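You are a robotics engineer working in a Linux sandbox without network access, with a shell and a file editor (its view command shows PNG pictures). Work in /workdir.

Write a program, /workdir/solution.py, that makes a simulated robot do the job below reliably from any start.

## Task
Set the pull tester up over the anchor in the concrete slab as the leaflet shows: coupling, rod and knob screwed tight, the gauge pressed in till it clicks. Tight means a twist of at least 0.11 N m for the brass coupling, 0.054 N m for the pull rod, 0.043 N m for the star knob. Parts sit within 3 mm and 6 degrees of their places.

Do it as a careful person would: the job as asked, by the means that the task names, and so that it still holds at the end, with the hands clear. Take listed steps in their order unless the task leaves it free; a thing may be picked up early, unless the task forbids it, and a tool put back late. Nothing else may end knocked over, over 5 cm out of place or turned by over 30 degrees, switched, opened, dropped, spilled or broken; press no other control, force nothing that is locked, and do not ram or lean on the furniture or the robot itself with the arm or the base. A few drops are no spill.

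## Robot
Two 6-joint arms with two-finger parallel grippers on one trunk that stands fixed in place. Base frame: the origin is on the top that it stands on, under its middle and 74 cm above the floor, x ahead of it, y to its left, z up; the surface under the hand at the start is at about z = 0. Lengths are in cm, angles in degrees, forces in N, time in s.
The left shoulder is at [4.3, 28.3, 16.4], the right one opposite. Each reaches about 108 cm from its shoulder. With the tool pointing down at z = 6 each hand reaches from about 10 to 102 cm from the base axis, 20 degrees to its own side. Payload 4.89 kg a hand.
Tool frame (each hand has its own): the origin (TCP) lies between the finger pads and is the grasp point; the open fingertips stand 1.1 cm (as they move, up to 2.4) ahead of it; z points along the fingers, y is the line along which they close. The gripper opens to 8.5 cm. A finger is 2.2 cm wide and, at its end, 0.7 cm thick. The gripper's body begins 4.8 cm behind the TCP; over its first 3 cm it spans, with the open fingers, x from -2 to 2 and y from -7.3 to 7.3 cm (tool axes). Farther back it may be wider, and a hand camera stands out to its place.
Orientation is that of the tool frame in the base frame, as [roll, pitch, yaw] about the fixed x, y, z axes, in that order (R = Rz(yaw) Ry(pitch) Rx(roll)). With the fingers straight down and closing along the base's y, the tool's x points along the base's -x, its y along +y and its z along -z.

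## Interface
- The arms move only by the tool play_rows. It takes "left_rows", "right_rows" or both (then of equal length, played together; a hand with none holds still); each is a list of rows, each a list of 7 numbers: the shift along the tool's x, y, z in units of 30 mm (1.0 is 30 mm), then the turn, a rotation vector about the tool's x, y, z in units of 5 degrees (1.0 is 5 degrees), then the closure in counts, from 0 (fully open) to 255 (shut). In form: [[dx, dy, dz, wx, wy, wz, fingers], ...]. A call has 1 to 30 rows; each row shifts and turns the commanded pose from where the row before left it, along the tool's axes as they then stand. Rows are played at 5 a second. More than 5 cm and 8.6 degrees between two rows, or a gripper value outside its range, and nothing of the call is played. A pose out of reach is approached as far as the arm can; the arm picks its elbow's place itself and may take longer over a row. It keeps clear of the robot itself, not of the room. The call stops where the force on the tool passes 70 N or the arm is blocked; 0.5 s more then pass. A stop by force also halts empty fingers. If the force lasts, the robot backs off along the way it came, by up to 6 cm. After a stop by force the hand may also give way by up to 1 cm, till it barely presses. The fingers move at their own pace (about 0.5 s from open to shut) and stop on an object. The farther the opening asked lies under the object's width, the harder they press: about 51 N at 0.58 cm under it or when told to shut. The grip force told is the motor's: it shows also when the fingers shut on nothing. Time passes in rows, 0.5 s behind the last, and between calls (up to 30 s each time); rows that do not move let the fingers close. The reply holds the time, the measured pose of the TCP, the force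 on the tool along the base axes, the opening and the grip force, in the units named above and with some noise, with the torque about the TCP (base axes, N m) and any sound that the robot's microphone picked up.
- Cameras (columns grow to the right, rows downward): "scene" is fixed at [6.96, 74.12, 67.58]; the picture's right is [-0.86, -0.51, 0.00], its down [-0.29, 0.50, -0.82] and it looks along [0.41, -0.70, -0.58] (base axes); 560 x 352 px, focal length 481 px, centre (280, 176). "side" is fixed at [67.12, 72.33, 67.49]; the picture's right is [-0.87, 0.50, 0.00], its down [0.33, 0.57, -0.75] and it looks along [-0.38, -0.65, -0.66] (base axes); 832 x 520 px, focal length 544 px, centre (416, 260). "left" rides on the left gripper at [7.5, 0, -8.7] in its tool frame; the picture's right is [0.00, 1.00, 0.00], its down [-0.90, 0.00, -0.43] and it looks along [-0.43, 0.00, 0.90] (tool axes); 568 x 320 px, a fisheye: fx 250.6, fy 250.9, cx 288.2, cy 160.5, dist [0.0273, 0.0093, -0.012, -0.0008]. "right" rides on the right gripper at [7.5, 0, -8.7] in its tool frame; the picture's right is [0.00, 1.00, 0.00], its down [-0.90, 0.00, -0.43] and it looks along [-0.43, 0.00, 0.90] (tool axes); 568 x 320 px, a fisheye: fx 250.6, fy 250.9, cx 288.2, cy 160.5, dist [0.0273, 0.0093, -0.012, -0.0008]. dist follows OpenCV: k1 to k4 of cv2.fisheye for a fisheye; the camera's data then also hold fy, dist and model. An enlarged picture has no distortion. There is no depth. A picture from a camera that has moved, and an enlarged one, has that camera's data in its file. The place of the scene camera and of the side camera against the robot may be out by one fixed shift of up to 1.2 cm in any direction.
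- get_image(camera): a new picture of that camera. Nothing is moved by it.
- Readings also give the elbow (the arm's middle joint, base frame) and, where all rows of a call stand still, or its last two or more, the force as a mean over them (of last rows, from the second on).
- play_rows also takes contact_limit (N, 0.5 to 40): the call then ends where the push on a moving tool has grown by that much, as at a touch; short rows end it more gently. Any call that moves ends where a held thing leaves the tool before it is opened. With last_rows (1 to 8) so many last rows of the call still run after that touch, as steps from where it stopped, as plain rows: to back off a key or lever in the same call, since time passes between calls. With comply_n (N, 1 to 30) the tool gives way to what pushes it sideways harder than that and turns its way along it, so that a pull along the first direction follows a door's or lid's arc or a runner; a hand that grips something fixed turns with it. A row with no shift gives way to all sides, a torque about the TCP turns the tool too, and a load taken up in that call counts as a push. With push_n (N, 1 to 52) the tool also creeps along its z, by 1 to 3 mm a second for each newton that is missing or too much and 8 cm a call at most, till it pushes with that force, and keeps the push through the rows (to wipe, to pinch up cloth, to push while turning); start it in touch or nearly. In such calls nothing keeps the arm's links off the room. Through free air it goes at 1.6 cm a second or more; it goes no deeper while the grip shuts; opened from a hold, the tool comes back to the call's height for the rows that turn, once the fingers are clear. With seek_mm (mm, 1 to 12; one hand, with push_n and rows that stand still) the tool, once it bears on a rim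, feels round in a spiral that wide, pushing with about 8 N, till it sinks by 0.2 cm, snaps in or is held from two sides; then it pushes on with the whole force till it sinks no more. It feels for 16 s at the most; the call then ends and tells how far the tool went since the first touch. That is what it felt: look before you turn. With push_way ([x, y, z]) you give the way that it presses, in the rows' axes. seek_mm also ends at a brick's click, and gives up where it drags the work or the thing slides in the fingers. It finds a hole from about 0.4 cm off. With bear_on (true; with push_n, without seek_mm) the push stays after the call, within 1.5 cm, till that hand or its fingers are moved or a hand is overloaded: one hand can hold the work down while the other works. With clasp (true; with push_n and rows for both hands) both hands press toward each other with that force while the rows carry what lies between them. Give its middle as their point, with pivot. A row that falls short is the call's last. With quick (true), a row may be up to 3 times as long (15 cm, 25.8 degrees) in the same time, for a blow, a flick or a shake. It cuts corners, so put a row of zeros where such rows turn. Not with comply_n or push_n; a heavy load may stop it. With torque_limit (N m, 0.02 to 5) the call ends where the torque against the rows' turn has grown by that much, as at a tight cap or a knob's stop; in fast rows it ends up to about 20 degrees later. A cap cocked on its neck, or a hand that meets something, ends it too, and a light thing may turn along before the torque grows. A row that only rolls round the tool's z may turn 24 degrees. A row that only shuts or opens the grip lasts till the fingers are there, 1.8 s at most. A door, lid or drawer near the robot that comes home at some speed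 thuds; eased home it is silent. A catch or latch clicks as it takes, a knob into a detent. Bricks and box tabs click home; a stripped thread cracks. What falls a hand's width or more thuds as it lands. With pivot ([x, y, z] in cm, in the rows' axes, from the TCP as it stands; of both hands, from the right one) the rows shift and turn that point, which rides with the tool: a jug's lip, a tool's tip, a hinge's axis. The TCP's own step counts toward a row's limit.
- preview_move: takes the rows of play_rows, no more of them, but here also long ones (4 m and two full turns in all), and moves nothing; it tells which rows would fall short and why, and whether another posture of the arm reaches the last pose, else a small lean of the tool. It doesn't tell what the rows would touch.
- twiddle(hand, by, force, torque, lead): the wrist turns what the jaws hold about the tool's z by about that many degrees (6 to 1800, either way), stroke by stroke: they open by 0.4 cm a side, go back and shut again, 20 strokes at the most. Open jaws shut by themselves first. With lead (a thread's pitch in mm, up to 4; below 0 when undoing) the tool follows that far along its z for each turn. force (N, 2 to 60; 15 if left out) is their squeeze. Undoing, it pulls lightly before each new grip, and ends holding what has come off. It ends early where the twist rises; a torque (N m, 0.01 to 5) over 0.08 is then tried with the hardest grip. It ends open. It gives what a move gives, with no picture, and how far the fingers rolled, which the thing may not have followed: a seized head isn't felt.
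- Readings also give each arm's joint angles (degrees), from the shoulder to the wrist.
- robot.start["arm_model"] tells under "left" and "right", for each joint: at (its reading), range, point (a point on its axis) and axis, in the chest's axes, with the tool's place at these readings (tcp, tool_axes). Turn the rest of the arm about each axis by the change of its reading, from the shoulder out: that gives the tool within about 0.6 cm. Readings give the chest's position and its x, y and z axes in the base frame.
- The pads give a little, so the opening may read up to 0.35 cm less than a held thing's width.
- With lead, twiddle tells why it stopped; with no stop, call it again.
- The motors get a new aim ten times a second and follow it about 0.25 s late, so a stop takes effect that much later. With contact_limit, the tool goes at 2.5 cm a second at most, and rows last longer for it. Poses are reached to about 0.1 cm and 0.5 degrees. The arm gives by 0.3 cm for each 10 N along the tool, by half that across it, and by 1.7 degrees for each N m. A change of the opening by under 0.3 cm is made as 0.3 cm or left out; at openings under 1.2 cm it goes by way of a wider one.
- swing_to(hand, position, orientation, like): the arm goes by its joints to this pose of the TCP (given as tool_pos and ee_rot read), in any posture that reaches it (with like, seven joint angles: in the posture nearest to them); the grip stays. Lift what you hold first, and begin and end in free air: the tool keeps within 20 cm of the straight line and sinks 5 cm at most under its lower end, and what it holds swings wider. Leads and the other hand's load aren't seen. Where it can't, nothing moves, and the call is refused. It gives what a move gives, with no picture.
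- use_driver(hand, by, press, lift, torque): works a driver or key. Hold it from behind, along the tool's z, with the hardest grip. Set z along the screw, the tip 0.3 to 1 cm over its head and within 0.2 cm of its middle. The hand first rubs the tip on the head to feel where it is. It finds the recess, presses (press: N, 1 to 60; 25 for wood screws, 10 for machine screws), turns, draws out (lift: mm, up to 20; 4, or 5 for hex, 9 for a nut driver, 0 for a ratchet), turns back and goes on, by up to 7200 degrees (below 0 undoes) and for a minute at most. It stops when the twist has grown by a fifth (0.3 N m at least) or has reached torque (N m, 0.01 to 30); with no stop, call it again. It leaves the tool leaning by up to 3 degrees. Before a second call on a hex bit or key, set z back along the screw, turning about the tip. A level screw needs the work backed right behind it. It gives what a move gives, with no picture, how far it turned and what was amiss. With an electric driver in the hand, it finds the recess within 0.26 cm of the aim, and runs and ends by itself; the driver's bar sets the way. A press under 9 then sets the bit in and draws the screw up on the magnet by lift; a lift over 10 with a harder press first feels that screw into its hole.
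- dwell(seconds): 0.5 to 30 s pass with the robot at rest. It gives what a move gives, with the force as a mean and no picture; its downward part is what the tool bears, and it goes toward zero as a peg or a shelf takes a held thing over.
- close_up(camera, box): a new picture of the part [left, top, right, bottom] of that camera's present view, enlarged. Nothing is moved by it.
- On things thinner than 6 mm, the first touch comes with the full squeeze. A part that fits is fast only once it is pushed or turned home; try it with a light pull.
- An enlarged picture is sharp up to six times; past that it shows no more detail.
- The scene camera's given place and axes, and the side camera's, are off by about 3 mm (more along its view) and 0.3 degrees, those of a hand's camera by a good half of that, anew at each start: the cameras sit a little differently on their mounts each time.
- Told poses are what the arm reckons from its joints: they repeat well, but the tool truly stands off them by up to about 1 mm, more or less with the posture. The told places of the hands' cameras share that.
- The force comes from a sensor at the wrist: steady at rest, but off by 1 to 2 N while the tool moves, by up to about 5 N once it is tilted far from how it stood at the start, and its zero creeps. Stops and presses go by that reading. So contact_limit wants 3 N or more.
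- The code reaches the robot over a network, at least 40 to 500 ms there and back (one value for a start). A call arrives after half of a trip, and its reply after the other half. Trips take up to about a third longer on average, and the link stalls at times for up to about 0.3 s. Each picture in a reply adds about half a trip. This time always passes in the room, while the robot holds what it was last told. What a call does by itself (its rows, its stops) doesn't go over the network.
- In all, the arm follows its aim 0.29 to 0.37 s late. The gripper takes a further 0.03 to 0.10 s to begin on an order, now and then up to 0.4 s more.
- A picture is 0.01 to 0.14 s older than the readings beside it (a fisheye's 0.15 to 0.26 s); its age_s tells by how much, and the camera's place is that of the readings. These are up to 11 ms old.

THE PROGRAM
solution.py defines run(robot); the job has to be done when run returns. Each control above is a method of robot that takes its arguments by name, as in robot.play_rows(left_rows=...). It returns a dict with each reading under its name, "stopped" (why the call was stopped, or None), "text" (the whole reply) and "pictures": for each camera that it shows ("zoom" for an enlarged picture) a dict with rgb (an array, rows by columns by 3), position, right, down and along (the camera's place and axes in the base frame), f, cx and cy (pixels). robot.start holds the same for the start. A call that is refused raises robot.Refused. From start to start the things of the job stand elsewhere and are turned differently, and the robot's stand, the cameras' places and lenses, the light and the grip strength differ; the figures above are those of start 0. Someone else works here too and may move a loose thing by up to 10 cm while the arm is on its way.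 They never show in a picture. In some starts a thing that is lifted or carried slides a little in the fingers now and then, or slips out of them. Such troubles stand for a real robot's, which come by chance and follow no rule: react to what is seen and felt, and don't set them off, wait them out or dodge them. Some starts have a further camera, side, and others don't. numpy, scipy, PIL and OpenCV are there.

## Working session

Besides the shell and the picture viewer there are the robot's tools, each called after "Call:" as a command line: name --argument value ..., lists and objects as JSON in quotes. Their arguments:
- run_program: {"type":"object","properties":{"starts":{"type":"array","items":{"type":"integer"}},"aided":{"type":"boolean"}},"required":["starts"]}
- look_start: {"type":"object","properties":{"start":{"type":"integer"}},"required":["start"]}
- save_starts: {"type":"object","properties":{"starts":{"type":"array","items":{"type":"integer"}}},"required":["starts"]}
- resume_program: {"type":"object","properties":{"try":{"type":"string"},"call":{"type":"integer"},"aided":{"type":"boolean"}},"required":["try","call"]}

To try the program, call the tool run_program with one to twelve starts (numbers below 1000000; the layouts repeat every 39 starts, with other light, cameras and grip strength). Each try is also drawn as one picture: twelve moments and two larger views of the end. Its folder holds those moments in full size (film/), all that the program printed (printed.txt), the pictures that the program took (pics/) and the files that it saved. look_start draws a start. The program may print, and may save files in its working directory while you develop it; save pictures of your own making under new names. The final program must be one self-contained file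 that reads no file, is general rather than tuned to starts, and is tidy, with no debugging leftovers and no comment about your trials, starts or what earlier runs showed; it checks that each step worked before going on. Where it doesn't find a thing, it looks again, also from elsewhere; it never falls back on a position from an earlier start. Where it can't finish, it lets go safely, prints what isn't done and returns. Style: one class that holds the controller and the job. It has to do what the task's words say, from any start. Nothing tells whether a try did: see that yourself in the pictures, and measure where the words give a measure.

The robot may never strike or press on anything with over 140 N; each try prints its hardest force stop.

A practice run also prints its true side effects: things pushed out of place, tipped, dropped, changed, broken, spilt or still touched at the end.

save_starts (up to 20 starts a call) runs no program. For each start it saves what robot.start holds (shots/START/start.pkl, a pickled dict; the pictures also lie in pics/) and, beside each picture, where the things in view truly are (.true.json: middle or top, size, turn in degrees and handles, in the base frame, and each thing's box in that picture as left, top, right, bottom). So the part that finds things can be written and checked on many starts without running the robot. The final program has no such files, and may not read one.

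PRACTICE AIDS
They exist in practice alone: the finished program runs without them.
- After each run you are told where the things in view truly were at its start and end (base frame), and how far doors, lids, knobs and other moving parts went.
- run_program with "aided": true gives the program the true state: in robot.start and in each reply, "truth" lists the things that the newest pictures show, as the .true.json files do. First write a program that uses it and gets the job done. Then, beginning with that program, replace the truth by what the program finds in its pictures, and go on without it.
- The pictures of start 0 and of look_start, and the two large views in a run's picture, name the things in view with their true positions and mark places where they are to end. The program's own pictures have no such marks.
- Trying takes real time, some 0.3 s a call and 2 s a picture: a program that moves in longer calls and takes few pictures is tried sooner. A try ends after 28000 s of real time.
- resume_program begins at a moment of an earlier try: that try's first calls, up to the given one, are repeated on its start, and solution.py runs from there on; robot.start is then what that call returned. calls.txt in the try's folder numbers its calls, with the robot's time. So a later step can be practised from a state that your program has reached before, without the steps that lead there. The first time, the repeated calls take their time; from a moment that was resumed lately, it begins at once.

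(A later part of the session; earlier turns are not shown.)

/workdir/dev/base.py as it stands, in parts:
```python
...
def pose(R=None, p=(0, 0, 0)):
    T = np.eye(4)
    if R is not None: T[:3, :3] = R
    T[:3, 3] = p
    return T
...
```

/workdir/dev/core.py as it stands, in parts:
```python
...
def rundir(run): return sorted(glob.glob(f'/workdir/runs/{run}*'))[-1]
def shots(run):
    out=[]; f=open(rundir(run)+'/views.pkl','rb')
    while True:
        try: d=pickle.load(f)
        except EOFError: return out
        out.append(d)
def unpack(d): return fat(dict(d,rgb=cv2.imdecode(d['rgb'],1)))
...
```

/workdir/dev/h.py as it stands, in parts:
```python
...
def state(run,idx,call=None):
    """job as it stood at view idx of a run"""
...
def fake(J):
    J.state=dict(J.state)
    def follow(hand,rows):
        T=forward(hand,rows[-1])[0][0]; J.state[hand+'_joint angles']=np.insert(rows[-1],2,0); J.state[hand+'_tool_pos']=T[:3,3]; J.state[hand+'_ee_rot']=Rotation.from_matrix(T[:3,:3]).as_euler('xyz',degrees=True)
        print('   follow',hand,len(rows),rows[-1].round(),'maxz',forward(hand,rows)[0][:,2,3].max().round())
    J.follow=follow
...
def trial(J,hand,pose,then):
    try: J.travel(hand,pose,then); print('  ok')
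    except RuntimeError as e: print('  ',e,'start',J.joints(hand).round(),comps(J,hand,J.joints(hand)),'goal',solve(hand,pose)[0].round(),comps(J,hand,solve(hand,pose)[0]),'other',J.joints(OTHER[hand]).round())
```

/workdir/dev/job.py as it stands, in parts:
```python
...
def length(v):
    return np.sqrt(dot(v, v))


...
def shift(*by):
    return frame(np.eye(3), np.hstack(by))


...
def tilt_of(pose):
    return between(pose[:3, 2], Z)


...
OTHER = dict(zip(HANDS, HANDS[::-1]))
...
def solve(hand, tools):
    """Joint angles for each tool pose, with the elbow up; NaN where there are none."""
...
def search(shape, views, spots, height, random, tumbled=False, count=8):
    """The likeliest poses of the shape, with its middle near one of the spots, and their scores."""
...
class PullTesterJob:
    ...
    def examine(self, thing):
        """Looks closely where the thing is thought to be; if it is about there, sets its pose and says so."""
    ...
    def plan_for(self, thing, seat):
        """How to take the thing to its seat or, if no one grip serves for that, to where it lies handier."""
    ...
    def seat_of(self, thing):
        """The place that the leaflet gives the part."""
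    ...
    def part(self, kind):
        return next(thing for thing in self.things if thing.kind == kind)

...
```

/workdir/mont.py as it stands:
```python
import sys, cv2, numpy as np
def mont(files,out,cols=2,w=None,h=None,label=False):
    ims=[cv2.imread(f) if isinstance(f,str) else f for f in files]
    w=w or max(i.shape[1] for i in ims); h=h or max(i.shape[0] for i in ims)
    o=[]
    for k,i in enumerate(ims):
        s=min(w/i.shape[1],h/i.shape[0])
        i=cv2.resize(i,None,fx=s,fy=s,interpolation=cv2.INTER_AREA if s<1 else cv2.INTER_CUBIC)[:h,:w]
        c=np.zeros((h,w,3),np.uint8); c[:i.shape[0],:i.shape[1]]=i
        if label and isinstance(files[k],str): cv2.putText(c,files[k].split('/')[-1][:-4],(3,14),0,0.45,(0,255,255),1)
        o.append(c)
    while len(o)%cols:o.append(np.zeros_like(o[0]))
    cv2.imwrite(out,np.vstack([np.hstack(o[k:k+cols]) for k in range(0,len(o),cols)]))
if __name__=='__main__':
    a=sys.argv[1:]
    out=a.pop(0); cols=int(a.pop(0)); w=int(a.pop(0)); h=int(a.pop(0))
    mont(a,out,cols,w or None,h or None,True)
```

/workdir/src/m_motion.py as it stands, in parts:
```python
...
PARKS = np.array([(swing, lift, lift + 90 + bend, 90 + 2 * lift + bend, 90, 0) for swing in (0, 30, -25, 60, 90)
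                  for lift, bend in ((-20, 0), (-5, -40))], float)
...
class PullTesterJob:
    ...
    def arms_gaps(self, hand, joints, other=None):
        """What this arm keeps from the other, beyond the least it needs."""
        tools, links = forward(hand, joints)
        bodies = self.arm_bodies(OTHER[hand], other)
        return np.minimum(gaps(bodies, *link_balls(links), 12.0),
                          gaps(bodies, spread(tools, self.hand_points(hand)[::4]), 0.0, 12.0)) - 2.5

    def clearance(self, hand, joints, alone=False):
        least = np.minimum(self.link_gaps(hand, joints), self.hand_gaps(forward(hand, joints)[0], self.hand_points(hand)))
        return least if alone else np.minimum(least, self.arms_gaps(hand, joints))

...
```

Call:
run_program --starts '[10,11,14,8,3,6,13,15]'

```text
start 10: the program ran to its end; ended at 1363 s after 451 calls; force stops 0; side effects: none; picture: runs/022_start10/film.png
truly, at the start (base frame, cm): tester leg middle [24.7, 14.0, 3.2], turned -30.0 degrees; tester leg middle [35.8, 38.4, 3.2], turned 106.0 degrees; tester leg middle [34.4, 32.8, 3.2], turned -175.0 degrees; tester bridge middle [7.2, 20.1, 1.8], turned 49.0 degrees; load cell middle [26.8, -43.7, 2.8], turned -73.0 degrees; thrust bearing middle [38.0, -7.5, 0.6], turned -75.0 degrees; hardened washer middle [34.4, -34.9, 2.5], turned -67.0 degrees; brass coupling middle [26.7, -15.2, 1.4], turned -179.0 degrees; pull rod middle [35.2, -19.1, 7.1], turned -67.0 degrees; star knob middle [7.4, -18.9, 1.6], turned -84.0 degrees; force gauge middle [8.4, -7.8, 2.0], turned 12.0 degrees; pull tester leaflet middle [49.4, 22.3, 13.3], turned -92.0 degrees; gauge holder middle [31.0, -29.2, 1.4], turned -67.0 degrees
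truly, at the end (base frame, cm): tester leg middle [27.4, 0.5, 10.2], turned -33.0 degrees; tester leg middle [19.3, -4.2, 10.2], turned 13.0 degrees; tester leg middle [19.3, 5.2, 10.2], turned 129.0 degrees; tester bridge middle [21.3, 1.7, 13.5], turned 30.0 degrees; load cell middle [22.1, -2.1, 16.0], turned -90.0 degrees; thrust bearing middle [22.0, 0.5, 18.0], turned -54.0 degrees; hardened washer middle [22.0, 0.5, 18.7], turned -8.0 degrees; brass coupling middle [22.0, 0.5, 8.5], turned 83.0 degrees; pull rod middle [22.0, 0.5, 14.5], turned 152.0 degrees; star knob middle [22.0, 0.5, 20.4], turned 117.0 degrees; force gauge middle [22.1, -6.1, 17.7], turned -39.0 degrees; gauge holder middle [31.0, -29.2, 1.4], turned -67.0 degrees
The pull tester is set up.

start 11: the program ran to its end; ended at 1461 s after 486 calls; force stops 0; side effects: none; picture: runs/022_start11/film.png
truly, at the start (base frame, cm): tester leg middle [46.8, 22.2, 3.2], turned 97.0 degrees; tester leg middle [46.0, 11.9, 3.2], turned -128.0 degrees; tester leg middle [46.4, 17.6, 3.2], turned 22.0 degrees; tester bridge middle [22.1, 37.5, 2.3], turned -9.0 degrees; load cell middle [17.6, 15.2, 1.4], turned -58.0 degrees; thrust bearing middle [27.1, -31.3, 0.6], turned -138.0 degrees; hardened washer middle [32.5, -21.0, 2.5], turned -89.0 degrees; brass coupling middle [27.2, -16.2, 3.1], turned 37.0 degrees; pull rod middle [39.2, -6.6, 7.1], turned -89.0 degrees; star knob middle [48.4, -13.9, 1.6], turned 131.0 degrees; force gauge middle [45.8, -31.3, 2.0], turned -139.0 degrees; pull tester leaflet middle [60.6, 29.6, 13.3], turned -86.0 degrees; gauge holder middle [31.5, -14.4, 1.4], turned -89.0 degrees; leg and bridge holder middle [33.3, 37.1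, 1.5], turned -104.0 degrees
truly, at the end (base frame, cm): tester leg middle [29.3, 15.2, 10.2], turned 75.0 degrees; tester leg middle [37.4, 10.5, 10.2], turned -142.0 degrees; tester leg middle [29.3, 5.8, 10.2], turned -33.0 degrees; tester bridge middle [31.3, 11.7, 13.5], turned 30.0 degrees; load cell middle [32.0, 8.0, 16.0], turned -90.0 degrees; thrust bearing middle [32.0, 10.5, 18.0], turned -106.0 degrees; hardened washer middle [32.0, 10.5, 18.7], turned -53.0 degrees; brass coupling middle [32.0, 10.5, 8.5], turned -111.0 degrees; pull rod middle [32.0, 10.5, 14.5], turned 106.0 degrees; star knob middle [32.0, 10.5, 20.4], turned -32.0 degrees; force gauge middle [32.0, 3.9, 17.8], turned 43.0 degrees; gauge holder middle [31.5, -14.4, 1.4], turned -89.0 degrees; pull tester leaflet middle [60.6, 29.6, 13.3], turned -86.0 degrees; leg and bridge holder middle [33.3, 37.1, 1.5], turned -104.0 degrees
The pull tester is set up.

start 14: the program ran to its end; ended at 1310 s after 451 calls; force stops 0; side effects: none; picture: runs/022_start14/film.png
truly, at the start (base frame, cm): tester leg middle [41.7, 45.4, 3.2], turned -135.0 degrees; tester leg middle [18.0, 13.6, 3.2], turned -29.0 degrees; tester leg middle [51.8, 1.7, 3.2], turned -12.0 degrees; tester bridge middle [31.1, 34.4, 2.5], turned -133.0 degrees; load cell middle [16.0, -17.4, 1.4], turned -180.0 degrees; thrust bearing middle [50.3, -34.7, 0.6], turned 19.0 degrees; hardened washer middle [33.3, -27.6, 2.5], turned -90.0 degrees; brass coupling middle [39.7, -7.5, 1.5], turned 73.0 degrees; pull rod middle [40.3, -13.4, 7.1], turned -90.0 degrees; star knob middle [47.1, -26.2, 1.6], turned 82.0 degrees; force gauge middle [46.7, -18.3, 2.0], turned 73.0 degrees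; pull tester leaflet middle [59.3, 29.3, 13.3], turned -94.0 degrees; gauge holder middle [32.5, -21.0, 1.4], turned -90.0 degrees; leg and bridge holder middle [35.2, 29.9, 1.5], turned -104.0 degrees
truly, at the end (base frame, cm): tester leg middle [29.3, 0.8, 10.2], turned 123.0 degrees; tester leg middle [37.4, 5.5, 10.2], turned -50.0 degrees; tester leg middle [29.3, 10.2, 10.2], turned 34.0 degrees; tester bridge middle [31.3, 4.3, 13.5], turned 150.0 degrees; load cell middle [32.1, 3.0, 16.0], turned -89.0 degrees; thrust bearing middle [32.0, 5.5, 18.0], turned 67.0 degrees; hardened washer middle [32.0, 5.5, 18.7], turned -48.0 degrees; brass coupling middle [32.0, 5.5, 8.5], turned 19.0 degrees; pull rod middle [32.0, 5.5, 14.5], turned 108.0 degrees; star knob middle [32.0, 5.5, 20.4], turned -90.0 degrees; force gauge middle [32.1, -1.1, 17.8], turned 123.0 degrees; gauge holder middle [32.5, -21.0, 1.4], turned -90.0 degrees; leg and bridge holder middle [35.2, 29.9, 1.5], turned -104.0 degrees; pull tester leaflet middle [59.3, 29.3, 13.3], turned -94.0 degrees
The pull tester is set up.

start 8: the program ran to its end; ended at 1676 s after 577 calls; force stops 0; side effects: none; picture: runs/022_start8/film.png
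truly, at the start (base frame, cm): tester leg middle [36.8, 30.0, 3.2], turned 122.0 degrees; tester leg middle [8.1, 21.1, 3.2], turned 169.0 degrees; tester leg middle [35.8, 6.8, 3.2], turned -51.0 degrees; tester bridge middle [19.7, 27.4, 2.5], turned 85.0 degrees; load cell middle [6.5, -11.6, 1.4], turned -125.0 degrees; thrust bearing middle [0.0, -28.2, 0.6], turned 97.0 degrees; hardened washer middle [21.1, -30.5, 2.5], turned -90.0 degrees; brass coupling middle [19.9, -41.2, 1.7], turned 135.0 degrees; pull rod middle [28.1, -16.3, 7.1], turned -90.0 degrees; star knob middle [39.1, -31.8, 1.6], turned 100.0 degrees; force gauge middle [34.3, -1.3, 2.0], turned 129.0 degrees; pull tester leaflet middle [51.4, 26.5, 13.3], turned -90.0 degrees; leg and bridge holder middle [23.4, 27.0, 1.5], turned -95.0 degrees
truly, at the end (base frame, cm): tester leg middle [27.4, 0.5, 10.2], turned 72.0 degrees; tester leg middle [19.3, 5.2, 10.2], turned 173.0 degrees; tester leg middle [19.3, -4.2, 10.2], turned -64.0 degrees; tester bridge middle [21.3, 1.7, 13.5], turned 30.0 degrees; load cell middle [22.0, -2.0, 16.0], turned -89.0 degrees; thrust bearing middle [22.0, 0.5, 18.0], turned 44.0 degrees; hardened washer middle [22.0, 0.5, 18.7], turned -61.0 degrees; brass coupling middle [22.0, 0.5, 8.5], turned 2.0 degrees; pull rod middle [22.0, 0.5, 14.5], turned 109.0 degrees; star knob middle [22.0, 0.5, 20.4], turned 53.0 degrees; force gauge middle [22.1, -6.1, 17.7], turned -99.0 degrees; gauge holder middle [20.3, -23.9, 1.4], turned -90.0 degrees
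Trying again: the fingers missed the coupling.
Trying again: the left arm has no free way.
Trying again: the left arm has no free way.
Trying again: the knob slipped out of the fingers.
Trying again: the knob slipped out of the fingers.
The pull tester is set up.

start 3: the program ran to its end; ended at 1230 s after 394 calls; force stops 0; side effects: none; picture: runs/022_start3/film.png
truly, at the start (base frame, cm): tester leg middle [19.3, 19.2, 3.2], turned 59.0 degrees; tester leg middle [46.1, 25.7, 3.2], turned -128.0 degrees; tester leg middle [46.5, 13.1, 3.2], turned -9.0 degrees; tester bridge middle [25.0, 38.9, 2.5], turned -116.0 degrees; load cell middle [22.2, -6.8, 2.0], turned 12.0 degrees; thrust bearing middle [49.9, -4.5, 0.6], turned 153.0 degrees; hardened washer middle [33.3, -22.6, 2.5], turned -90.0 degrees; brass coupling middle [50.1, 2.7, 1.7], turned -91.0 degrees; pull rod middle [40.3, -8.4, 7.1], turned -90.0 degrees; star knob middle [47.5, -25.5, 1.6], turned 64.0 degrees; force gauge middle [17.5, -27.1, 2.0], turned 31.0 degrees; pull tester leaflet middle [61.3, 30.3, 13.3], turned -91.0 degrees; gauge holder middle [32.5, -16.0, 1.4], turned -90.0 degrees; leg and bridge holder middle [25.6, 34.8, 1.5], turned -92.0 degrees
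truly, at the end (base frame, cm): tester leg middle [37.4, 10.5, 10.2], turned 49.0 degrees; tester leg middle [29.3, 15.2, 10.2], turned -160.0 degrees; tester leg middle [29.3, 5.8, 10.2], turned -59.0 degrees; tester bridge middle [33.3, 10.6, 13.5], turned -90.0 degrees; load cell middle [32.0, 7.9, 16.0], turned -89.0 degrees; thrust bearing middle [32.1, 10.5, 18.0], turned 158.0 degrees; hardened washer middle [32.0, 10.4, 18.7], turned -56.0 degrees; brass coupling middle [32.0, 10.5, 8.5], turned 83.0 degrees; pull rod middle [32.0, 10.5, 14.5], turned 112.0 degrees; star knob middle [32.0, 10.5, 20.4], turned -94.0 degrees; force gauge middle [32.1, 3.9, 17.7], turned 36.0 degrees; gauge holder middle [32.5, -16.0, 1.4], turned -90.0 degrees; pull tester leaflet middle [61.3, 30.3, 13.3], turned -91.0 degrees
The pull tester is set up.

start 6: the program ran to its end; ended at 1261 s after 431 calls; force stops 0; side effects: none; picture: runs/022_start6/film.png
truly, at the start (base frame, cm): tester leg middle [30.2, 38.1, 3.2], turned -4.0 degrees; tester leg middle [44.6, -2.8, 3.2], turned -144.0 degrees; tester leg middle [34.9, 19.2, 3.2], turned 57.0 degrees; tester bridge middle [5.0, 15.1, 2.0], turned 158.0 degrees; load cell middle [15.9, -21.7, 2.8], turned -86.0 degrees; thrust bearing middle [4.4, -18.8, 0.6], turned -97.0 degrees; hardened washer middle [24.2, -32.6, 2.5], turned -86.0 degrees; brass coupling middle [34.4, -2.9, 1.7], turned 138.0 degrees; pull rod middle [30.3, -18.0, 7.1], turned -86.0 degrees; star knob middle [25.6, -39.8, 1.6], turned -75.0 degrees; force gauge middle [38.7, -18.1, 2.0], turned -179.0 degrees; pull tester leaflet middle [51.4, 26.5, 13.3], turned -90.0 degrees; gauge holder middle [23.0, -26.1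, 1.4], turned -86.0 degrees
truly, at the end (base frame, cm): tester leg middle [19.3, -4.2, 10.2], turned -96.0 degrees; tester leg middle [27.4, 0.5, 10.2], turned -126.0 degrees; tester leg middle [19.3, 5.2, 10.2], turned 22.0 degrees; tester bridge middle [21.3, -0.7, 13.5], turned 150.0 degrees; load cell middle [22.0, -2.0, 16.0], turned -90.0 degrees; thrust bearing middle [22.0, 0.5, 18.0], turned -122.0 degrees; hardened washer middle [22.0, 0.5, 18.7], turned -52.0 degrees; brass coupling middle [22.0, 0.5, 8.5], turned 3.0 degrees; pull rod middle [22.0, 0.5, 14.5], turned 127.0 degrees; star knob middle [22.0, 0.5, 20.4], turned 119.0 degrees; force gauge middle [22.0, -6.1, 17.8], turned -134.0 degrees; gauge holder middle [23.0, -26.1, 1.4], turned -86.0 degrees; leg and bridge holder middle [14.9, 23.3, 1.5], turned -71.0 degrees
Trying again: the bearing did not come up.
The pull tester is set up.

start 13: the program ran to its end; ended at 1329 s after 422 calls; force stops 0; side effects: none; picture: runs/022_start13/film.png
truly, at the start (base frame, cm): tester leg middle [45.4, -8.5, 3.2], turned 108.0 degrees; tester leg middle [17.2, 2.0, 3.2], turned 146.0 degrees; tester leg middle [34.6, 39.2, 3.2], turned -12.0 degrees; tester bridge middle [23.5, 17.8, 1.1], turned 19.0 degrees; load cell middle [15.5, -30.2, 1.4], turned 137.0 degrees; thrust bearing middle [23.4, -14.4, 1.4], turned 31.0 degrees; hardened washer middle [33.3, -32.6, 2.5], turned -90.0 degrees; brass coupling middle [44.1, -14.2, 1.7], turned 18.0 degrees; pull rod middle [40.3, -18.4, 7.1], turned -90.0 degrees; star knob middle [41.6, -39.8, 1.9], turned -127.0 degrees; force gauge middle [48.1, -23.6, 2.0], turned 172.0 degrees; pull tester leaflet middle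 [58.8, 20.7, 13.3], turned -90.0 degrees; gauge holder middle [32.5, -26.0, 1.4], turned -90.0 degrees; leg and bridge holder middle [37.1, 24.9, 1.5], turned -91.0 degrees
truly, at the end (base frame, cm): tester leg middle [37.4, 0.5, 10.2], turned 134.0 degrees; tester leg middle [29.3, 5.2, 10.2], turned 156.0 degrees; tester leg middle [29.3, -4.2, 10.2], turned -105.0 degrees; tester bridge middle [31.3, 1.6, 13.5], turned 30.0 degrees; load cell middle [32.1, -2.0, 16.0], turned -89.0 degrees; thrust bearing middle [32.0, 0.6, 18.0], turned 13.0 degrees; hardened washer middle [32.0, 0.5, 18.7], turned -31.0 degrees; brass coupling middle [32.0, 0.5, 8.5], turned -103.0 degrees; pull rod middle [32.0, 0.5, 14.5], turned 119.0 degrees; star knob middle [32.0, 0.5, 20.4], turned 118.0 degrees; force gauge middle [32.1, -6.0, 17.8], turned -130.0 degrees; gauge holder middle [32.5, -26.0, 1.4], turned -90.0 degrees; pull tester leaflet middle [58.8, 20.7, 13.3], turned -90.0 degrees; leg and bridge holder middle [37.1, 24.9, 1.5], turned -91.0 degrees
The pull tester is set up.

start 15: the program ran to its end; ended at 1261 s after 429 calls; force stops 0; side effects: none; picture: runs/022_start15/film.png
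truly, at the start (base frame, cm): tester leg middle [45.8, 12.9, 3.2], turned -175.0 degrees; tester leg middle [41.5, 33.6, 3.2], turned -114.0 degrees; tester leg middle [48.0, 31.9, 3.2], turned 88.0 degrees; tester bridge middle [28.2, 11.0, 2.2], turned -103.0 degrees; load cell middle [15.7, -25.5, 2.0], turned 56.0 degrees; thrust bearing middle [31.6, -17.1, 0.9], turned -99.0 degrees; hardened washer middle [27.5, -38.0, 2.5], turned -93.0 degrees; brass coupling middle [33.7, -46.8, 1.7], turned 57.0 degrees; pull rod middle [35.2, -24.2, 7.1], turned -93.0 degrees; star knob middle [24.8, -30.2, 3.0], turned -64.0 degrees; force gauge middle [48.5, -36.6, 2.0], turned 149.0 degrees; pull tester leaflet middle [61.8, 18.8, 13.3], turned -91.0 degrees; leg and bridge holder middle [30.3, 20.1, 1.5], turned -92.0 degrees
truly, at the end (base frame, cm): tester leg middle [37.4, -4.5, 10.2], turned 173.0 degrees; tester leg middle [29.3, -9.2, 10.2], turned 167.0 degrees; tester leg middle [29.3, 0.2, 10.2], turned 38.0 degrees; tester bridge middle [33.4, -4.5, 13.5], turned -90.0 degrees; load cell middle [32.0, -7.1, 16.0], turned -90.0 degrees; thrust bearing middle [32.0, -4.5, 18.0], turned -143.0 degrees; hardened washer middle [32.0, -4.5, 18.7], turned -37.0 degrees; brass coupling middle [32.0, -4.5, 8.5], turned -44.0 degrees; pull rod middle [32.0, -4.5, 14.5], turned 126.0 degrees; star knob middle [32.0, -4.5, 20.4], turned 121.0 degrees; force gauge middle [32.0, -11.1, 17.8], turned -140.0 degrees; leg and bridge holder middle [30.3, 20.1, 1.5], turned -92.0 degrees; gauge holder middle [27.0, -31.4, 1.4], turned -93.0 degrees; pull tester leaflet middle [61.8, 18.8, 13.3], turned -91.0 degrees
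Trying again: the left arm has no free way.
Trying again: the left arm has no free way.
The pull tester is set up.
```

```bash
cd /workdir; grep -n -B8 -A6 '!!' runs/022_start8/log.txt | cut -c1-200 | head -150
```

```text
25- put right t194 #82
26-  check_grip right v34+1 (0.76 0.77)  <-1.06 -0.00 3.10 t148 y90> 
27-  check_grip right v35+1 (0.74 0.74)  <-1.06 0.00 3.10 t148 y90> 
28-  #89 r cont5 p[43.62 -11.52 3.11] F[0.10 -0.40 2.50] w2.6 TOUCH 
29- examine coupling v36+2 True <43.06 -12.05 -0.05 t0 y168> m0.77 
30- plan coupling @<21.98 0.52 6.80 t0 y0> 50  l cost0.5 lean0 g<0.00 0.00 3.15 t180 y-30> sp1.3 st6.5 lift[0.00 0.00 10.00]  
31- pick coupling t222 #97
32-  confirm coupling v38+1 <43.08 -12.07 -0.05 t0 y168>  
33: pick coupling !! the fingers missed the coupling
34- recover  t244 #105
35- examine coupling v39+2 False <43.08 -12.07 -0.05 t0 y168> m0.01<44.71 -12.20 -0.06 t0 y-47> 
36- candidates coupling  <51.63 -8.39 0.05 t2 y54>0.50  
37- examine coupling v44+2 True <51.62 -8.37 -0.02 t0 y55> m0.76 
38- plan coupling @<21.98 0.52 6.80 t0 y0> 50  r cost0.3 lean0 g<0.00 0.00 3.15 t180 y150> sp1.3 st6.5 lift[0.00 0.00 10.00]  
39- pick coupling t275 #123
--
114-  check_grip right v89+1 (0.72 0.71)  <0.01 0.00 2.37 t180 y15> 
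115-  check_grip right v90+1 (0.72 0.72)  <0.01 0.00 2.37 t180 y15> 
116-  #327 r cont5 p[22.00 0.61 17.04] F[0.90 -0.20 -2.20] w4.84 TOUCH 
117- examine cell v91+2 True <21.99 0.63 14.58 t1 y-90> m0.71 
118-install bearing t958 #336
119- examine bearing v93+2 True <-0.04 -28.24 -0.07 t0 y-12> m0.77 
120- plan bearing @<21.98 0.52 17.42 t0 y0> 50  l cost2.6 lean0 g<0.00 0.00 2.50 t180 y90> sp1.3 st8.0 lift[0.00 0.00 10.00]  
121- pick bearing t974 #342
122: pick bearing !! the left arm has no free way
123- recover  t992 #347
124- examine bearing v95+1 True <-0.03 -28.22 -0.05 t0 y-11> m0.79 
125- plan bearing @<21.98 0.52 17.42 t0 y0> 50  l cost3.3 lean0 g<0.00 0.00 2.50 t180 y165> sp1.3 st8.0 lift[0.00 0.00 10.00]  
126- pick bearing t1012 #355
127: pick bearing !! the left arm has no free way
128- recover  t1034 #361
129- examine bearing v96+2 True <-0.03 -28.23 -0.03 t0 y84> m0.76 
130- plan bearing @<21.98 0.52 17.42 t0 y0> 50  r cost4.7 lean32 g<0.74 0.20 2.72 t148 y-165> sp1.3 st8.0 lift[-0.67 4.19 6.78]  
131- pick bearing t1052 #366
132-  confirm bearing v98+1 <-0.03 -28.23 -0.03 t0 y84>  
133- put right t1072 #374
--
147- examine washer v108+2 True <22.00 0.53 18.46 t0 y-87> m0.85 
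148-install knob t1150 #416
149- examine knob v110+2 True <39.11 -31.79 -0.04 t0 y-20> m0.80 
150- plan knob @<21.98 0.52 18.85 t0 y0> 50  r cost0.1 lean0 g<0.00 0.00 3.46 t180 y180> sp1.3 st6.5 lift[-0.00 -0.00 10.00]  
151- pick knob t1158 #420
152-  confirm knob v112+1 <39.11 -31.77 -0.04 t0 y-20>  
153- put right t1176 #428
154-  #429 r  p[36.97 -17.23 19.28] F[0.80 0.10 -0.20] w0.0 the held thing left the tool; the commanded pose is now the  heard: thud
155: put right !! the knob slipped out of the fingers
156- recover  t1178 #429
157- candidates knob  <33.45 -30.67 3.16 t178 y-15>0.45  
158- examine knob v116+2 True <33.56 -30.74 3.05 t180 y-15> m0.64 
159- plan knob @<41.45 -12.00 2.51 t90 y90> 155  r cost8.6 lean130 g<0.77 -0.44 0.83 t50 y150> sp1.3 st6.5 lift[0.00 0.00 10.00]  cpu8
160- pick knob t1197 #441
161-  confirm knob v118+1 <33.51 -30.74 3.05 t180 y-15>  
162- put right t1224 #449
163-  #450 r  p[41.56 -16.41 8.43] F[-1.20 2.40 -1.40] w0.0 the held thing left the tool; the commanded pose is now the  
164: put right !! the knob slipped out of the fingers
165- recover  t1227 #450
166- candidates knob  <42.14 -13.02 3.12 t180 y-54>0.44  
167- examine knob v122+2 True <42.20 -13.07 3.11 t180 y4> m0.73 
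168- plan knob @<41.45 -12.00 2.51 t90 y90> 155  l cost8.5 lean130 g<0.00 0.73 0.96 t50 y-90> sp1.3 st6.5 lift[0.00 0.00 8.00]  cpu19
169- pick knob t1247 #462
170-  confirm knob v124+1 <42.20 -13.03 3.11 t180 y4>  
```

```bash
cd /workdir; grep -n -B8 -A6 '!!' runs/022_start6/log.txt runs/022_start15/log.txt -h | cut -c1-200 | head -100; tail -qn1 runs/022_start*/log.txt
```

```text
96-  #276 l cont5 p[21.98 0.47 17.02] F[0.90 -0.60 -2.30] w5.0 TOUCH 
97- examine cell v80+2 True <21.99 0.46 14.57 t0 y-90> m0.68 
98-install bearing t808 #284
99- examine bearing v82+2 True <4.45 -18.83 -0.06 t0 y174> m0.79 
100- plan bearing @<22.03 0.51 17.42 t0 y0> 50  l cost1.6 lean0 g<0.00 0.00 2.50 t180 y-75> sp1.3 st8.0 lift[0.00 0.00 10.00]  
101- pick bearing t816 #288
102-  confirm bearing v84+1 <4.44 -18.84 -0.06 t0 y174>  
103-  #296 l  p[4.46 -18.81 12.53] F[0.94 0.05 -0.10] w0.0 the held thing left the tool; the commanded pose is now the  heard: thud
104: pick bearing !! the bearing did not come up
105- recover  t833 #296
106- candidates bearing  <5.57 -18.30 0.24 t9 y-132>0.59  
107- examine bearing v87+2 True <5.57 -18.23 -0.15 t0 y105> m0.74 
108- plan bearing @<22.03 0.51 17.42 t0 y0> 50  l cost2.7 lean0 g<0.00 0.00 2.65 t180 y60> sp1.3 st8.0 lift[0.00 0.00 10.00]  
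109- pick bearing t867 #310
110-  confirm bearing v89+1 <5.63 -18.23 -0.15 t0 y105>  
--
86-  check_grip left v71+1 (0.67 0.67)  <-0.01 0.01 3.32 t180 y135> 
87-  check_grip left v72+1 (0.69 0.69)  <-0.01 0.01 3.31 t180 y135> 
88-  #247 l cont5 p[31.99 -4.52 15.75] F[-1.10 -0.50 0.10] w4.23 TOUCH 
89- examine bridge v73+2 True <32.06 -4.54 12.43 t0 y120> m0.68 
90-install cell t737 #256
91- examine cell v75+2 True <14.37 -27.41 0.30 t6 y56> m0.80 
92- plan cell @<32.01 -4.51 14.62 t0 y-90> 50  l cost1.7 lean0 g<0.00 0.00 2.35 t180 y135> sp1.3 st8.0 lift[0.00 0.00 8.00]  
93- pick cell t744 #260
94: pick cell !! the left arm has no free way
95- recover  t759 #264
96- examine cell v77+2 True <14.40 -27.43 0.30 t6 y56> m0.82 
97- plan cell @<32.01 -4.51 14.62 t0 y-90> 50  l cost2.4 lean0 g<0.00 0.00 2.35 t180 y-45> sp1.3 st8.0 lift[0.00 0.00 8.00]  
98- pick cell t767 #268
99: pick cell !! the left arm has no free way
100- recover  t783 #272
101- examine cell v79+2 True <14.37 -27.42 0.29 t6 y56> m0.80 
102- plan cell @<32.01 -4.51 14.62 t0 y-90> 50  r cost3.9 lean32 g<0.21 -0.12 2.72 t148 y-30> sp0.8 st8.0 lift[0.00 0.00 8.00]  
103- pick cell t791 #276
104-  confirm cell v81+1 <14.35 -27.46 0.29 t6 y56>  
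105- put right t820 #286
calls done; cpu 98
calls done; cpu 272
calls done; cpu 95
calls done; cpu 95
calls done; cpu 103
calls done; cpu 81
calls done; cpu 92
calls done; cpu 163
```

```bash
cd /workdir/dev; cat > t12.py <<'E'
from h import *
import re
for run in sys.argv[1:]:
    L=open(rundir(run)+'/log.txt').read().split('\n')
    for i,l in enumerate(L):
        if 'no free way' in l and 'pick' in l:
            k=l.split()[1]; call=int(L[i-1].split('#')[1]); v=int(re.search(r' v(\d+)\+',L[i+2]).group(1)); J=state(run,v,call); fake(J); t=J.part(k)
            J.active='left' if ' l cost' in L[i-2] else 'right'
            t0=time.process_time(); p=J.plan_for(t,J.seat_of(t)); T=t.pose@p.grasp; print(run,k,t.pose[:3,3],p.hand,p.cost,p.stand,time.process_time()-t0)
            q=solve(p.hand,[T,T@shift(0,0,-p.stand),shift(p.lift)@T])
            print('  parks',[(J.arms_gaps(p.hand,q,pk).min().round(1),J.clearance(OTHER[p.hand],pk,True)[0].round(1)) for pk in PARKS])
            trial(J,p.hand,T@shift(0,0,-p.stand),[T,shift(p.lift)@T])
E
python3 t12.py 022_start8 022_start15 | sed 's/np.float64//g'
```

```text
022_start8 bearing [ -0.038 -28.236  -0.073] left 2.2640716019829843 8.0 0.8069018500000003
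  parks [((-12.6), (3.0)), ((-8.9), (3.0)), ((-10.7), (3.0)), ((-10.7), (3.0)), ((-7.6), (3.0)), ((-5.3), (3.0)), ((-5.4), (1.5)), ((-5.4), (3.0)), ((-0.8), (0.0)), ((-0.8), (3.0))]
   follow right 15 [90. -5. 45. 40. 90.  0.] maxz 65.0
   follow left 1 [  0. -20.  70.  50.  90.   0.] maxz 57.0
   follow right 12 [  0. -20.  70.  50.  90.   0.] maxz 64.0
   follow left 1 [  0. -20.  70.  50.  90.   0.] maxz 57.0
   follow right 12 [90. -5. 45. 40. 90.  0.] maxz 65.0
   the left arm has no free way start [  0. -20.  70.  50.  90.   0.] {'link': (3.5), 'hand': (3.0), 'arms': (9.5)} goal [ 84.  34.  81. 116.  90. -18.] {'link': (3.5), 'hand': (3.0), 'arms': (0.02)} other [90. -5. 45. 40. 90.  0.]
022_start8 bearing [ -0.03  -28.224  -0.045] left 2.1949595272272058 8.0 0.7105690920000001
  parks [((-12.6), (3.0)), ((-8.9), (3.0)), ((-10.7), (3.0)), ((-10.7), (3.0)), ((-7.6), (3.0)), ((-5.3), (3.0)), ((-5.4), (1.5)), ((-5.4), (3.0)), ((-0.8), (0.0)), ((-0.8), (3.0))]
   follow left 1 [  0. -20.  70.  50.  90.   0.] maxz 57.0
   follow left 1 [  0. -20.  70.  50.  90.   0.] maxz 57.0
   the left arm has no free way start [  0. -20.  70.  50.  90.   0.] {'link': (3.5), 'hand': (3.0), 'arms': (9.5)} goal [ 84.  34.  81. 116.  90. -18.] {'link': (3.5), 'hand': (3.0), 'arms': (-9.69)} other [ 96. -14. 137.  94. 100. -84.]
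022_start15 cell [ 14.366 -27.409   0.303] left 1.7131931099347768 8.0 0.29612285400000005
  parks [((-7.2), (3.0)), ((-7.4), (3.0)), ((-4.5), (3.0)), ((-4.5), (3.0)), ((-10.7), (3.0)), ((-10.7), (3.0)), ((-0.8), (3.0)), ((-0.8), (3.0)), ((-0.2), (3.0)), ((-0.2), (3.0))]
   follow left 18 [  0. -20.  70.  50.  90.   0.] maxz 57.0
   follow right 12 [  0. -20.  70.  50.  90.   0.] maxz 57.0
   follow left 1 [  0. -20.  70.  50.  90.   0.] maxz 57.0
   follow right 12 [ 90. -20.  70.  50.  90.   0.] maxz 57.0
   the left arm has no free way start [  0. -20.  70.  50.  90.   0.] {'link': (3.5), 'hand': (3.0), 'arms': (9.5)} goal [ 74.  37.  75. 107.  94.  85.] {'link': (2.38), 'hand': (2.3), 'arms': (-0.2)} other [ 90. -20.  70.  50.  90.   0.]
022_start15 cell [ 14.402 -27.429   0.298] left 1.7128586467767515 8.0 0.31528998199999947
  parks [((-7.2), (3.0)), ((-7.5), (3.0)), ((-4.5), (3.0)), ((-4.5), (3.0)), ((-10.7), (3.0)), ((-10.7), (3.0)), ((-0.8), (3.0)), ((-0.8), (3.0)), ((-0.3), (3.0)), ((-0.3), (3.0))]
   follow right 4 [ 60. -20.  70.  50.  90.   0.] maxz 57.0
   follow left 19 [  0. -20.  70.  50.  90.   0.] maxz 57.0
   follow right 8 [  0. -20.  70.  50.  90.   0.] maxz 57.0
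   follow left 1 [  0. -20.  70.  50.  90.   0.] maxz 57.0
   follow right 12 [ 90. -20.  70.  50.  90.   0.] maxz 57.0
   the left arm has no free way start [  0. -20.  70.  50.  90.   0.] {'link': (3.5), 'hand': (3.0), 'arms': (9.5)} goal [ 74.  37.  75. 107.  94.  85.] {'link': (2.26), 'hand': (2.26), 'arms': (-0.27)} other [ 90. -20.  70.  50.  90.   0.]
```

```bash
cd /workdir/dev; cat core.py | sed -n 1,90p; sed -n 1,60p ../runs/022_start3/log.txt | cut -c1-170 | grep -v check_grip | tail -32
```

```text
import glob,pickle,sys,time,os,json
sys.path.insert(0,'/workdir'); sys.path.insert(0,'/workdir/dev')
from job import *
from mont import mont
np.set_printoptions(precision=3,suppress=True,linewidth=160)
M=build_models()
def load(run): return pickle.load(open(glob.glob(f'/workdir/runs/{run}*/pics.pkl')[0],'rb'))
def told(p): return frame(np.array([p['right'],p['down'],p['along']]).T,p['position'])
def V(p): return make_view(p,told(p),NOTHING)
def slim(v): return dict({k:x for k,x in vars(v).items() if k not in('light','channels','maps','known','depth','levels')})
def fat(d):
    v=make_view(dict(rgb=d['rgb'],f=d['f'],cx=d['centre'][0]+.5,cy=d['centre'][1]+.5),d['pose'],d['blockers'])
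    for k in d:
        if k not in vars(v): setattr(v,k,d[k])
    return v
def draw(view,items,world=NOTHING,crop=None,size=600,gain=1.0):
    """items: (shape,pose)"""
    lo,hi=np.zeros(2),view.size.astype(float)
    if crop is not None:
        c,d=project(view,np.asarray(crop[0],float)); r=crop[1]*view.f/d; lo,hi=c-r,c+r
    s=size/(hi-lo).max()
    A=np.array([[s,0,-lo[0]*s],[0,s,-lo[1]*s]])
    im=cv2.warpAffine(np.ascontiguousarray(view.rgb[:,:,::-1]),A,(size,size),flags=cv2.INTER_CUBIC)
    if gain!=1: im=(255*(im/255.)**gain).astype(np.uint8)
    for sh,T in items:
        o=outline(sh,T,view,obstacles(view,world,carry(T,sh.middle),sh.radius),max(0.5,3/s))
        for u in (o.pixel-lo)*s: cv2.circle(im,(int(round(u[0]*16)),int(round(u[1]*16))),12,(0,255,0),-1,cv2.LINE_AA,4)
    return im
FLAT=np.eye(6)[:,[0,1,5]]
def rings(shape,pairs,centres=((0,0),),reach=0.12,first=1.0,top=16):
    """per-ring residuals: dr,dz"""
    G={}
    for T,v in pairs:
        pix=v.f/length(carry(T,shape.middle)-v.pose[:3,3])
        o=outline(shape,T,v,NOTHING,1.5)
        if not len(o.at): continue
        gap,st=match(v,o,max(2,reach*pix)); J=pull(v,o,T[:3,3])[:,:3]@T[:3,:3]/pix
        L=carry(inverse(T),o.at); C=np.array(centres,float)
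        for l,j,g,s in zip(L,J,gap/pix,st):
            ci=int(np.argmin(length(C-l[:2])-np.where(np.arange(len(C))==0,first,0)))
            d=l[:2]-C[ci]; r=np.hypot(*d)
            G.setdefault((min(ci,1),round(float(r)+0.002,2),round(float(l[2]),2)),[]).append((j[:2]@d/max(r,1e-6),j[2],g,s))
    for k in sorted(sorted(G,key=lambda k:-len(G[k]))[:top]):
        a=np.array(G[k])
        if len(a)<25: continue
        x=np.zeros(2)
        for it in range(8):
            w=a[:,3]/(1+((a[:,2]-a[:,:2]@x)/0.03)**2)
            x=np.linalg.solve((a[:,:2].T*w)@a[:,:2]+0.3*np.eye(2),(a[:,:2].T*w)@a[:,2])
        print(k,len(a),'-> r %.3f z %.3f'%(k[1]+x[0],k[2]+x[1]),'strength %.2f inl %.2f'%(a[:,3].mean(),np.mean((np.abs(a[:,2]-a[:,:2]@x)<0.03)&(a[:,3]>0))))
def plane(v,T,ur,vr,s,step=1,gain=1.0):
    U,W=np.meshgrid(np.arange(ur[0],ur[1],1/s),np.arange(vr[0],vr[1],1/s))
    im=sample(v.rgb,project(v,carry(T,np.stack([U,W,0*U],-1)))[0])[:,:,::-1]
    im=np.ascontiguousarray((255*(im/255.)**gain).astype(np.uint8)); ov=im.copy()
    for a in np.arange(np.ceil(ur[0]/step)*step,ur[1],step):
        x=int(round((a-ur[0])*s)); cv2.line(ov,(x,0),(x,9999),(0,255,0),1); cv2.putText(im,f'{a:g}',(x+2,10),0,0.35,(0,255,255))
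    for a in np.arange(np.ceil(vr[0]/step)*step,vr[1],step):
        y=int(round((a-vr[0])*s)); cv2.line(ov,(0,y),(9999,y),(0,255,0),1); cv2.putText(im,f'{a:g}',(0,y-2),0,0.35,(0,255,255))
    return cv2.addWeighted(im,0.75,ov,0.25,0)
def survey(n):
    D=pickle.load(open(sorted(glob.glob(f'/workdir/runs/*_start{n}/survey.pkl'))[-1],'rb')); return [fat(v) for v in D['views']],D
NAMES={'brass coupling':'coupling','force gauge':'gauge','gauge holder':'rod_holder','hardened washer':'washer','leg and bridge holder':'leg_holder','load cell':'cell','pull rod':'rod','pull tester leaflet':'leaflet','star knob':'knob','tester bridge':'bridge','tester leg':'leg','thrust bearing':'bearing'}
def truths(n):
    out={}
    for f in glob.glob(f'/workdir/shots/{n}/pics/*.true.json'):
        for t in json.load(open(f))['things']:
            if t['name'] in NAMES: out[(NAMES[t['name']],tuple(t['centre']))]=t
    return [Record(kind=k[0],centre=np.array(k[1]),yaw=t['yaw'],tilt=t['tilt']) for k,t in sorted(out.items())]
def start(n): return pickle.load(open(f'/workdir/shots/{n}/start.pkl','rb'))
def true_pose(t):
    sh=M[t.kind]; yaw=t.yaw+(90 if t.kind in('bridge','rod_holder','leg_holder','leaflet') else 0)
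    P=upright(t.centre,yaw)@shift(-sh.middle)
    if t.kind=='bridge': P=shift(-1.35*heading(t.yaw))@P
    return P
def grid(room,step):
    far,right=room[1,0],room[0,1]
    return np.stack(np.meshgrid(np.arange(far-70,far-8,step),np.arange(right+12,right+112,step),[0.]),-1).reshape(-1,3)
def rundir(run): return sorted(glob.glob(f'/workdir/runs/{run}*'))[-1]
def shots(run):
    out=[]; f=open(rundir(run)+'/views.pkl','rb')
    while True:
        try: d=pickle.load(f)
        except EOFError: return out
        out.append(d)
def unpack(d): return fat(dict(d,rgb=cv2.imdecode(d['rgb'],1)))
def calls(run):
    out=[]; f=open(rundir(run)+'/calls.pkl','rb')
    while True:
        try: out.append(pickle.load(f))
        except EOFError: return out
 put left t181 #74
  #81 l cont5 p[32.01 10.55 10.63] F[-0.60 -0.10 0.50] w2.56 TOUCH 
 start_thread left  (-3.14 8.38)  
 #87 l by1800 torq0.22 p[32.04 10.52 10.09] F[-0.55 0.29 -0.45] w3.84  
 #88 l by1800 torq0.22 p[31.99 10.54 9.93] F[0.00 0.17 -0.28] w3.92 the twist at the wrist rose to the torque asked for 
 examine coupling v32+2 True <32.02 10.46 6.77 t0 y13> m0.83 
install rod t316 #95
 examine rod v34+2 True <40.30 -8.46 1.83 t0 y175> m0.68 
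 plan rod @<32.01 10.48 9.20 t0 y-0> 50  l cost0.0 lean0 g<0.00 0.00 8.98 t180 y-45> sp1.3 st6.5 lift[0.00 0.00 6.50]  
 pick rod t325 #100
  confirm rod v36+1 <40.30 -8.43 1.83 t0 y175>  
 put left t342 #108
  #115 l cont5 p[31.99 10.54 19.18] F[-0.80 0.90 0.90] w1.15 TOUCH 
 start_thread left  (-2.11 6.72)  
 #121 l by1800 torq0.12 p[32.01 10.55 18.71] F[-0.24 0.19 -0.23] w1.84  
 #122 l by1800 torq0.12 p[32.04 10.53 18.23] F[-0.11 -0.13 0.04] w1.84  
 #123 l by1800 torq0.12 p[32.02 10.52 18.18] F[0.18 0.02 0.30] w1.84 the twist at the wrist rose to the torque asked for 
 examine rod v39+2 True <31.99 10.48 9.23 t0 y3> m0.71 
install leg t519 #130
 examine leg v41+2 True <19.27 19.14 -0.10 t0 y115> m0.75 
 plan leg @<37.41 10.46 7.00 t0 y-0> 50  l cost0.5 lean0 g<0.00 0.00 4.95 t180 y45> sp1.3 st5.0 lift[0.00 0.00 5.00]  
 pick leg t528 #134
  confirm leg v43+1 <19.32 19.09 -0.10 t0 y115>  
 put left t548 #142
  #149 l cont5 p[37.49 10.52 11.83] F[0.10 0.60 0.90] w1.76 TOUCH 
 examine leg v46+2 True <37.38 10.46 6.98 t0 y107> m0.78 
install leg t578 #157
 examine leg v48+2 True <46.07 25.62 0.01 t0 y2> m0.79 
 plan leg @<29.33 15.16 7.00 t0 y-0> 50  l cost0.0 lean0 g<0.00 0.00 5.30 t180 y180> sp1.3 st5.0 lift[0.00 0.00 8.00]  
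 pick leg t585 #161
  confirm leg v50+1 <46.10 25.59 0.01 t0 y2>  
 put left t602 #169
```

```bash
cd /workdir/dev; cat > t16.py <<'E'
from h import *
import re
for run in sys.argv[1:]:
    L=open(rundir(run)+'/log.txt').read().split('\n'); S=shots(run); out=run; nleg=0
    for i,l in enumerate(L):
        if l.startswith('install'):
            k=l.split()[1]; nleg+=k=='leg'
            m=re.search(r' v(\d+)\+2',L[i-1])
            if not m or k in('coupling',): continue
            v=int(m.group(1)); J=state(run,v+2); 
            t=[x for x in J.things if x.kind==k][nleg-1 if k=='leg' else 0]
            views=[unpack(S[v]),unpack(S[v+1])]; J.views_of=lambda th:views
            seat=J.seat_of(t); t.pose=seat.poses[0]; M_=[]
            bf=J.best_fit
            def b(*a):
                r=bf(*a); M_.append(r); return r
            J.best_fit=b
            ok=J.examine(t); p,m=M_[0]
            out+=f' | {k} {m:.2f}'+(f' dz{p[2,3]-seat.poses[0][2,3]:.2f} xy{length((p-seat.poses[0])[:2,3]):.1f} t{tilt_of(p):.0f}' if m>0.3 else '')
    print(out,flush=True)
E
python3 t16.py 022_start3 022_start6 022_start13 & python3 t16.py 022_start10 022_start11 022_start14; wait
```

```text
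022_start3 | rod 0.20 | leg 0.37 dz-0.65 xy3.4 t79 | leg 0.28 | leg 0.16 | bridge 0.37 dz-5.04 xy7.7 t49 | cell 0.29 | bearing 0.11 | washer 0.68 dz-0.76 xy0.2 t0 | knob 0.26 | gauge 0.35 dz-8.92 xy1.8 t16
022_start10 | rod 0.21 | leg 0.39 dz0.20 xy0.4 t12 | leg 0.34 dz1.46 xy8.1 t111 | leg 0.44 dz0.05 xy4.2 t0 | bridge 0.37 dz-0.72 xy6.1 t58 | cell 0.19 | bearing 0.10 | washer 0.73 dz-0.87 xy0.3 t22 | knob 0.32 dz-11.26 xy0.1 t0 | gauge 0.29
022_start6 | rod 0.19 | leg 0.28 | leg 0.68 dz-1.05 xy0.5 t2 | leg 0.33 dz0.82 xy0.5 t4 | bridge 0.38 dz-0.38 xy5.8 t57 | cell 0.30 | bearing 0.09 | washer 0.72 dz-1.28 xy0.3 t13 | knob 0.20 | gauge 0.40 dz-6.49 xy2.6 t80
022_start11 | rod 0.13 | leg 0.21 | leg 0.62 dz-0.73 xy0.4 t0 | leg 0.50 dz3.28 xy4.7 t116 | bridge 0.31 dz-0.74 xy7.2 t113 | cell 0.24 | bearing 0.34 dz-9.35 xy3.7 t84 | washer 0.58 dz-0.07 xy0.1 t0 | knob 0.31 dz-8.14 xy6.6 t95 | gauge 0.36 dz-6.68 xy4.9 t82
022_start13 | rod 0.27 | leg 0.31 dz-1.25 xy8.1 t66 | leg 0.39 dz0.39 xy3.2 t18 | leg 0.52 dz4.42 xy4.1 t138 | bridge 0.28 | cell 0.29 | bearing 0.09 | washer 0.69 dz-1.39 xy0.2 t9 | knob 0.32 dz-11.79 xy4.1 t0 | gauge 0.19
022_start14 | rod 0.17 | leg 0.24 | leg 0.60 dz1.60 xy0.5 t13 | leg 0.36 dz0.17 xy3.6 t40 | bridge 0.14 | cell 0.22 | bearing 0.16 | washer 0.69 dz-0.72 xy0.2 t0 | knob 0.31 dz-12.37 xy4.5 t0 | gauge 0.36 dz-6.51 xy4.3 t104
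```

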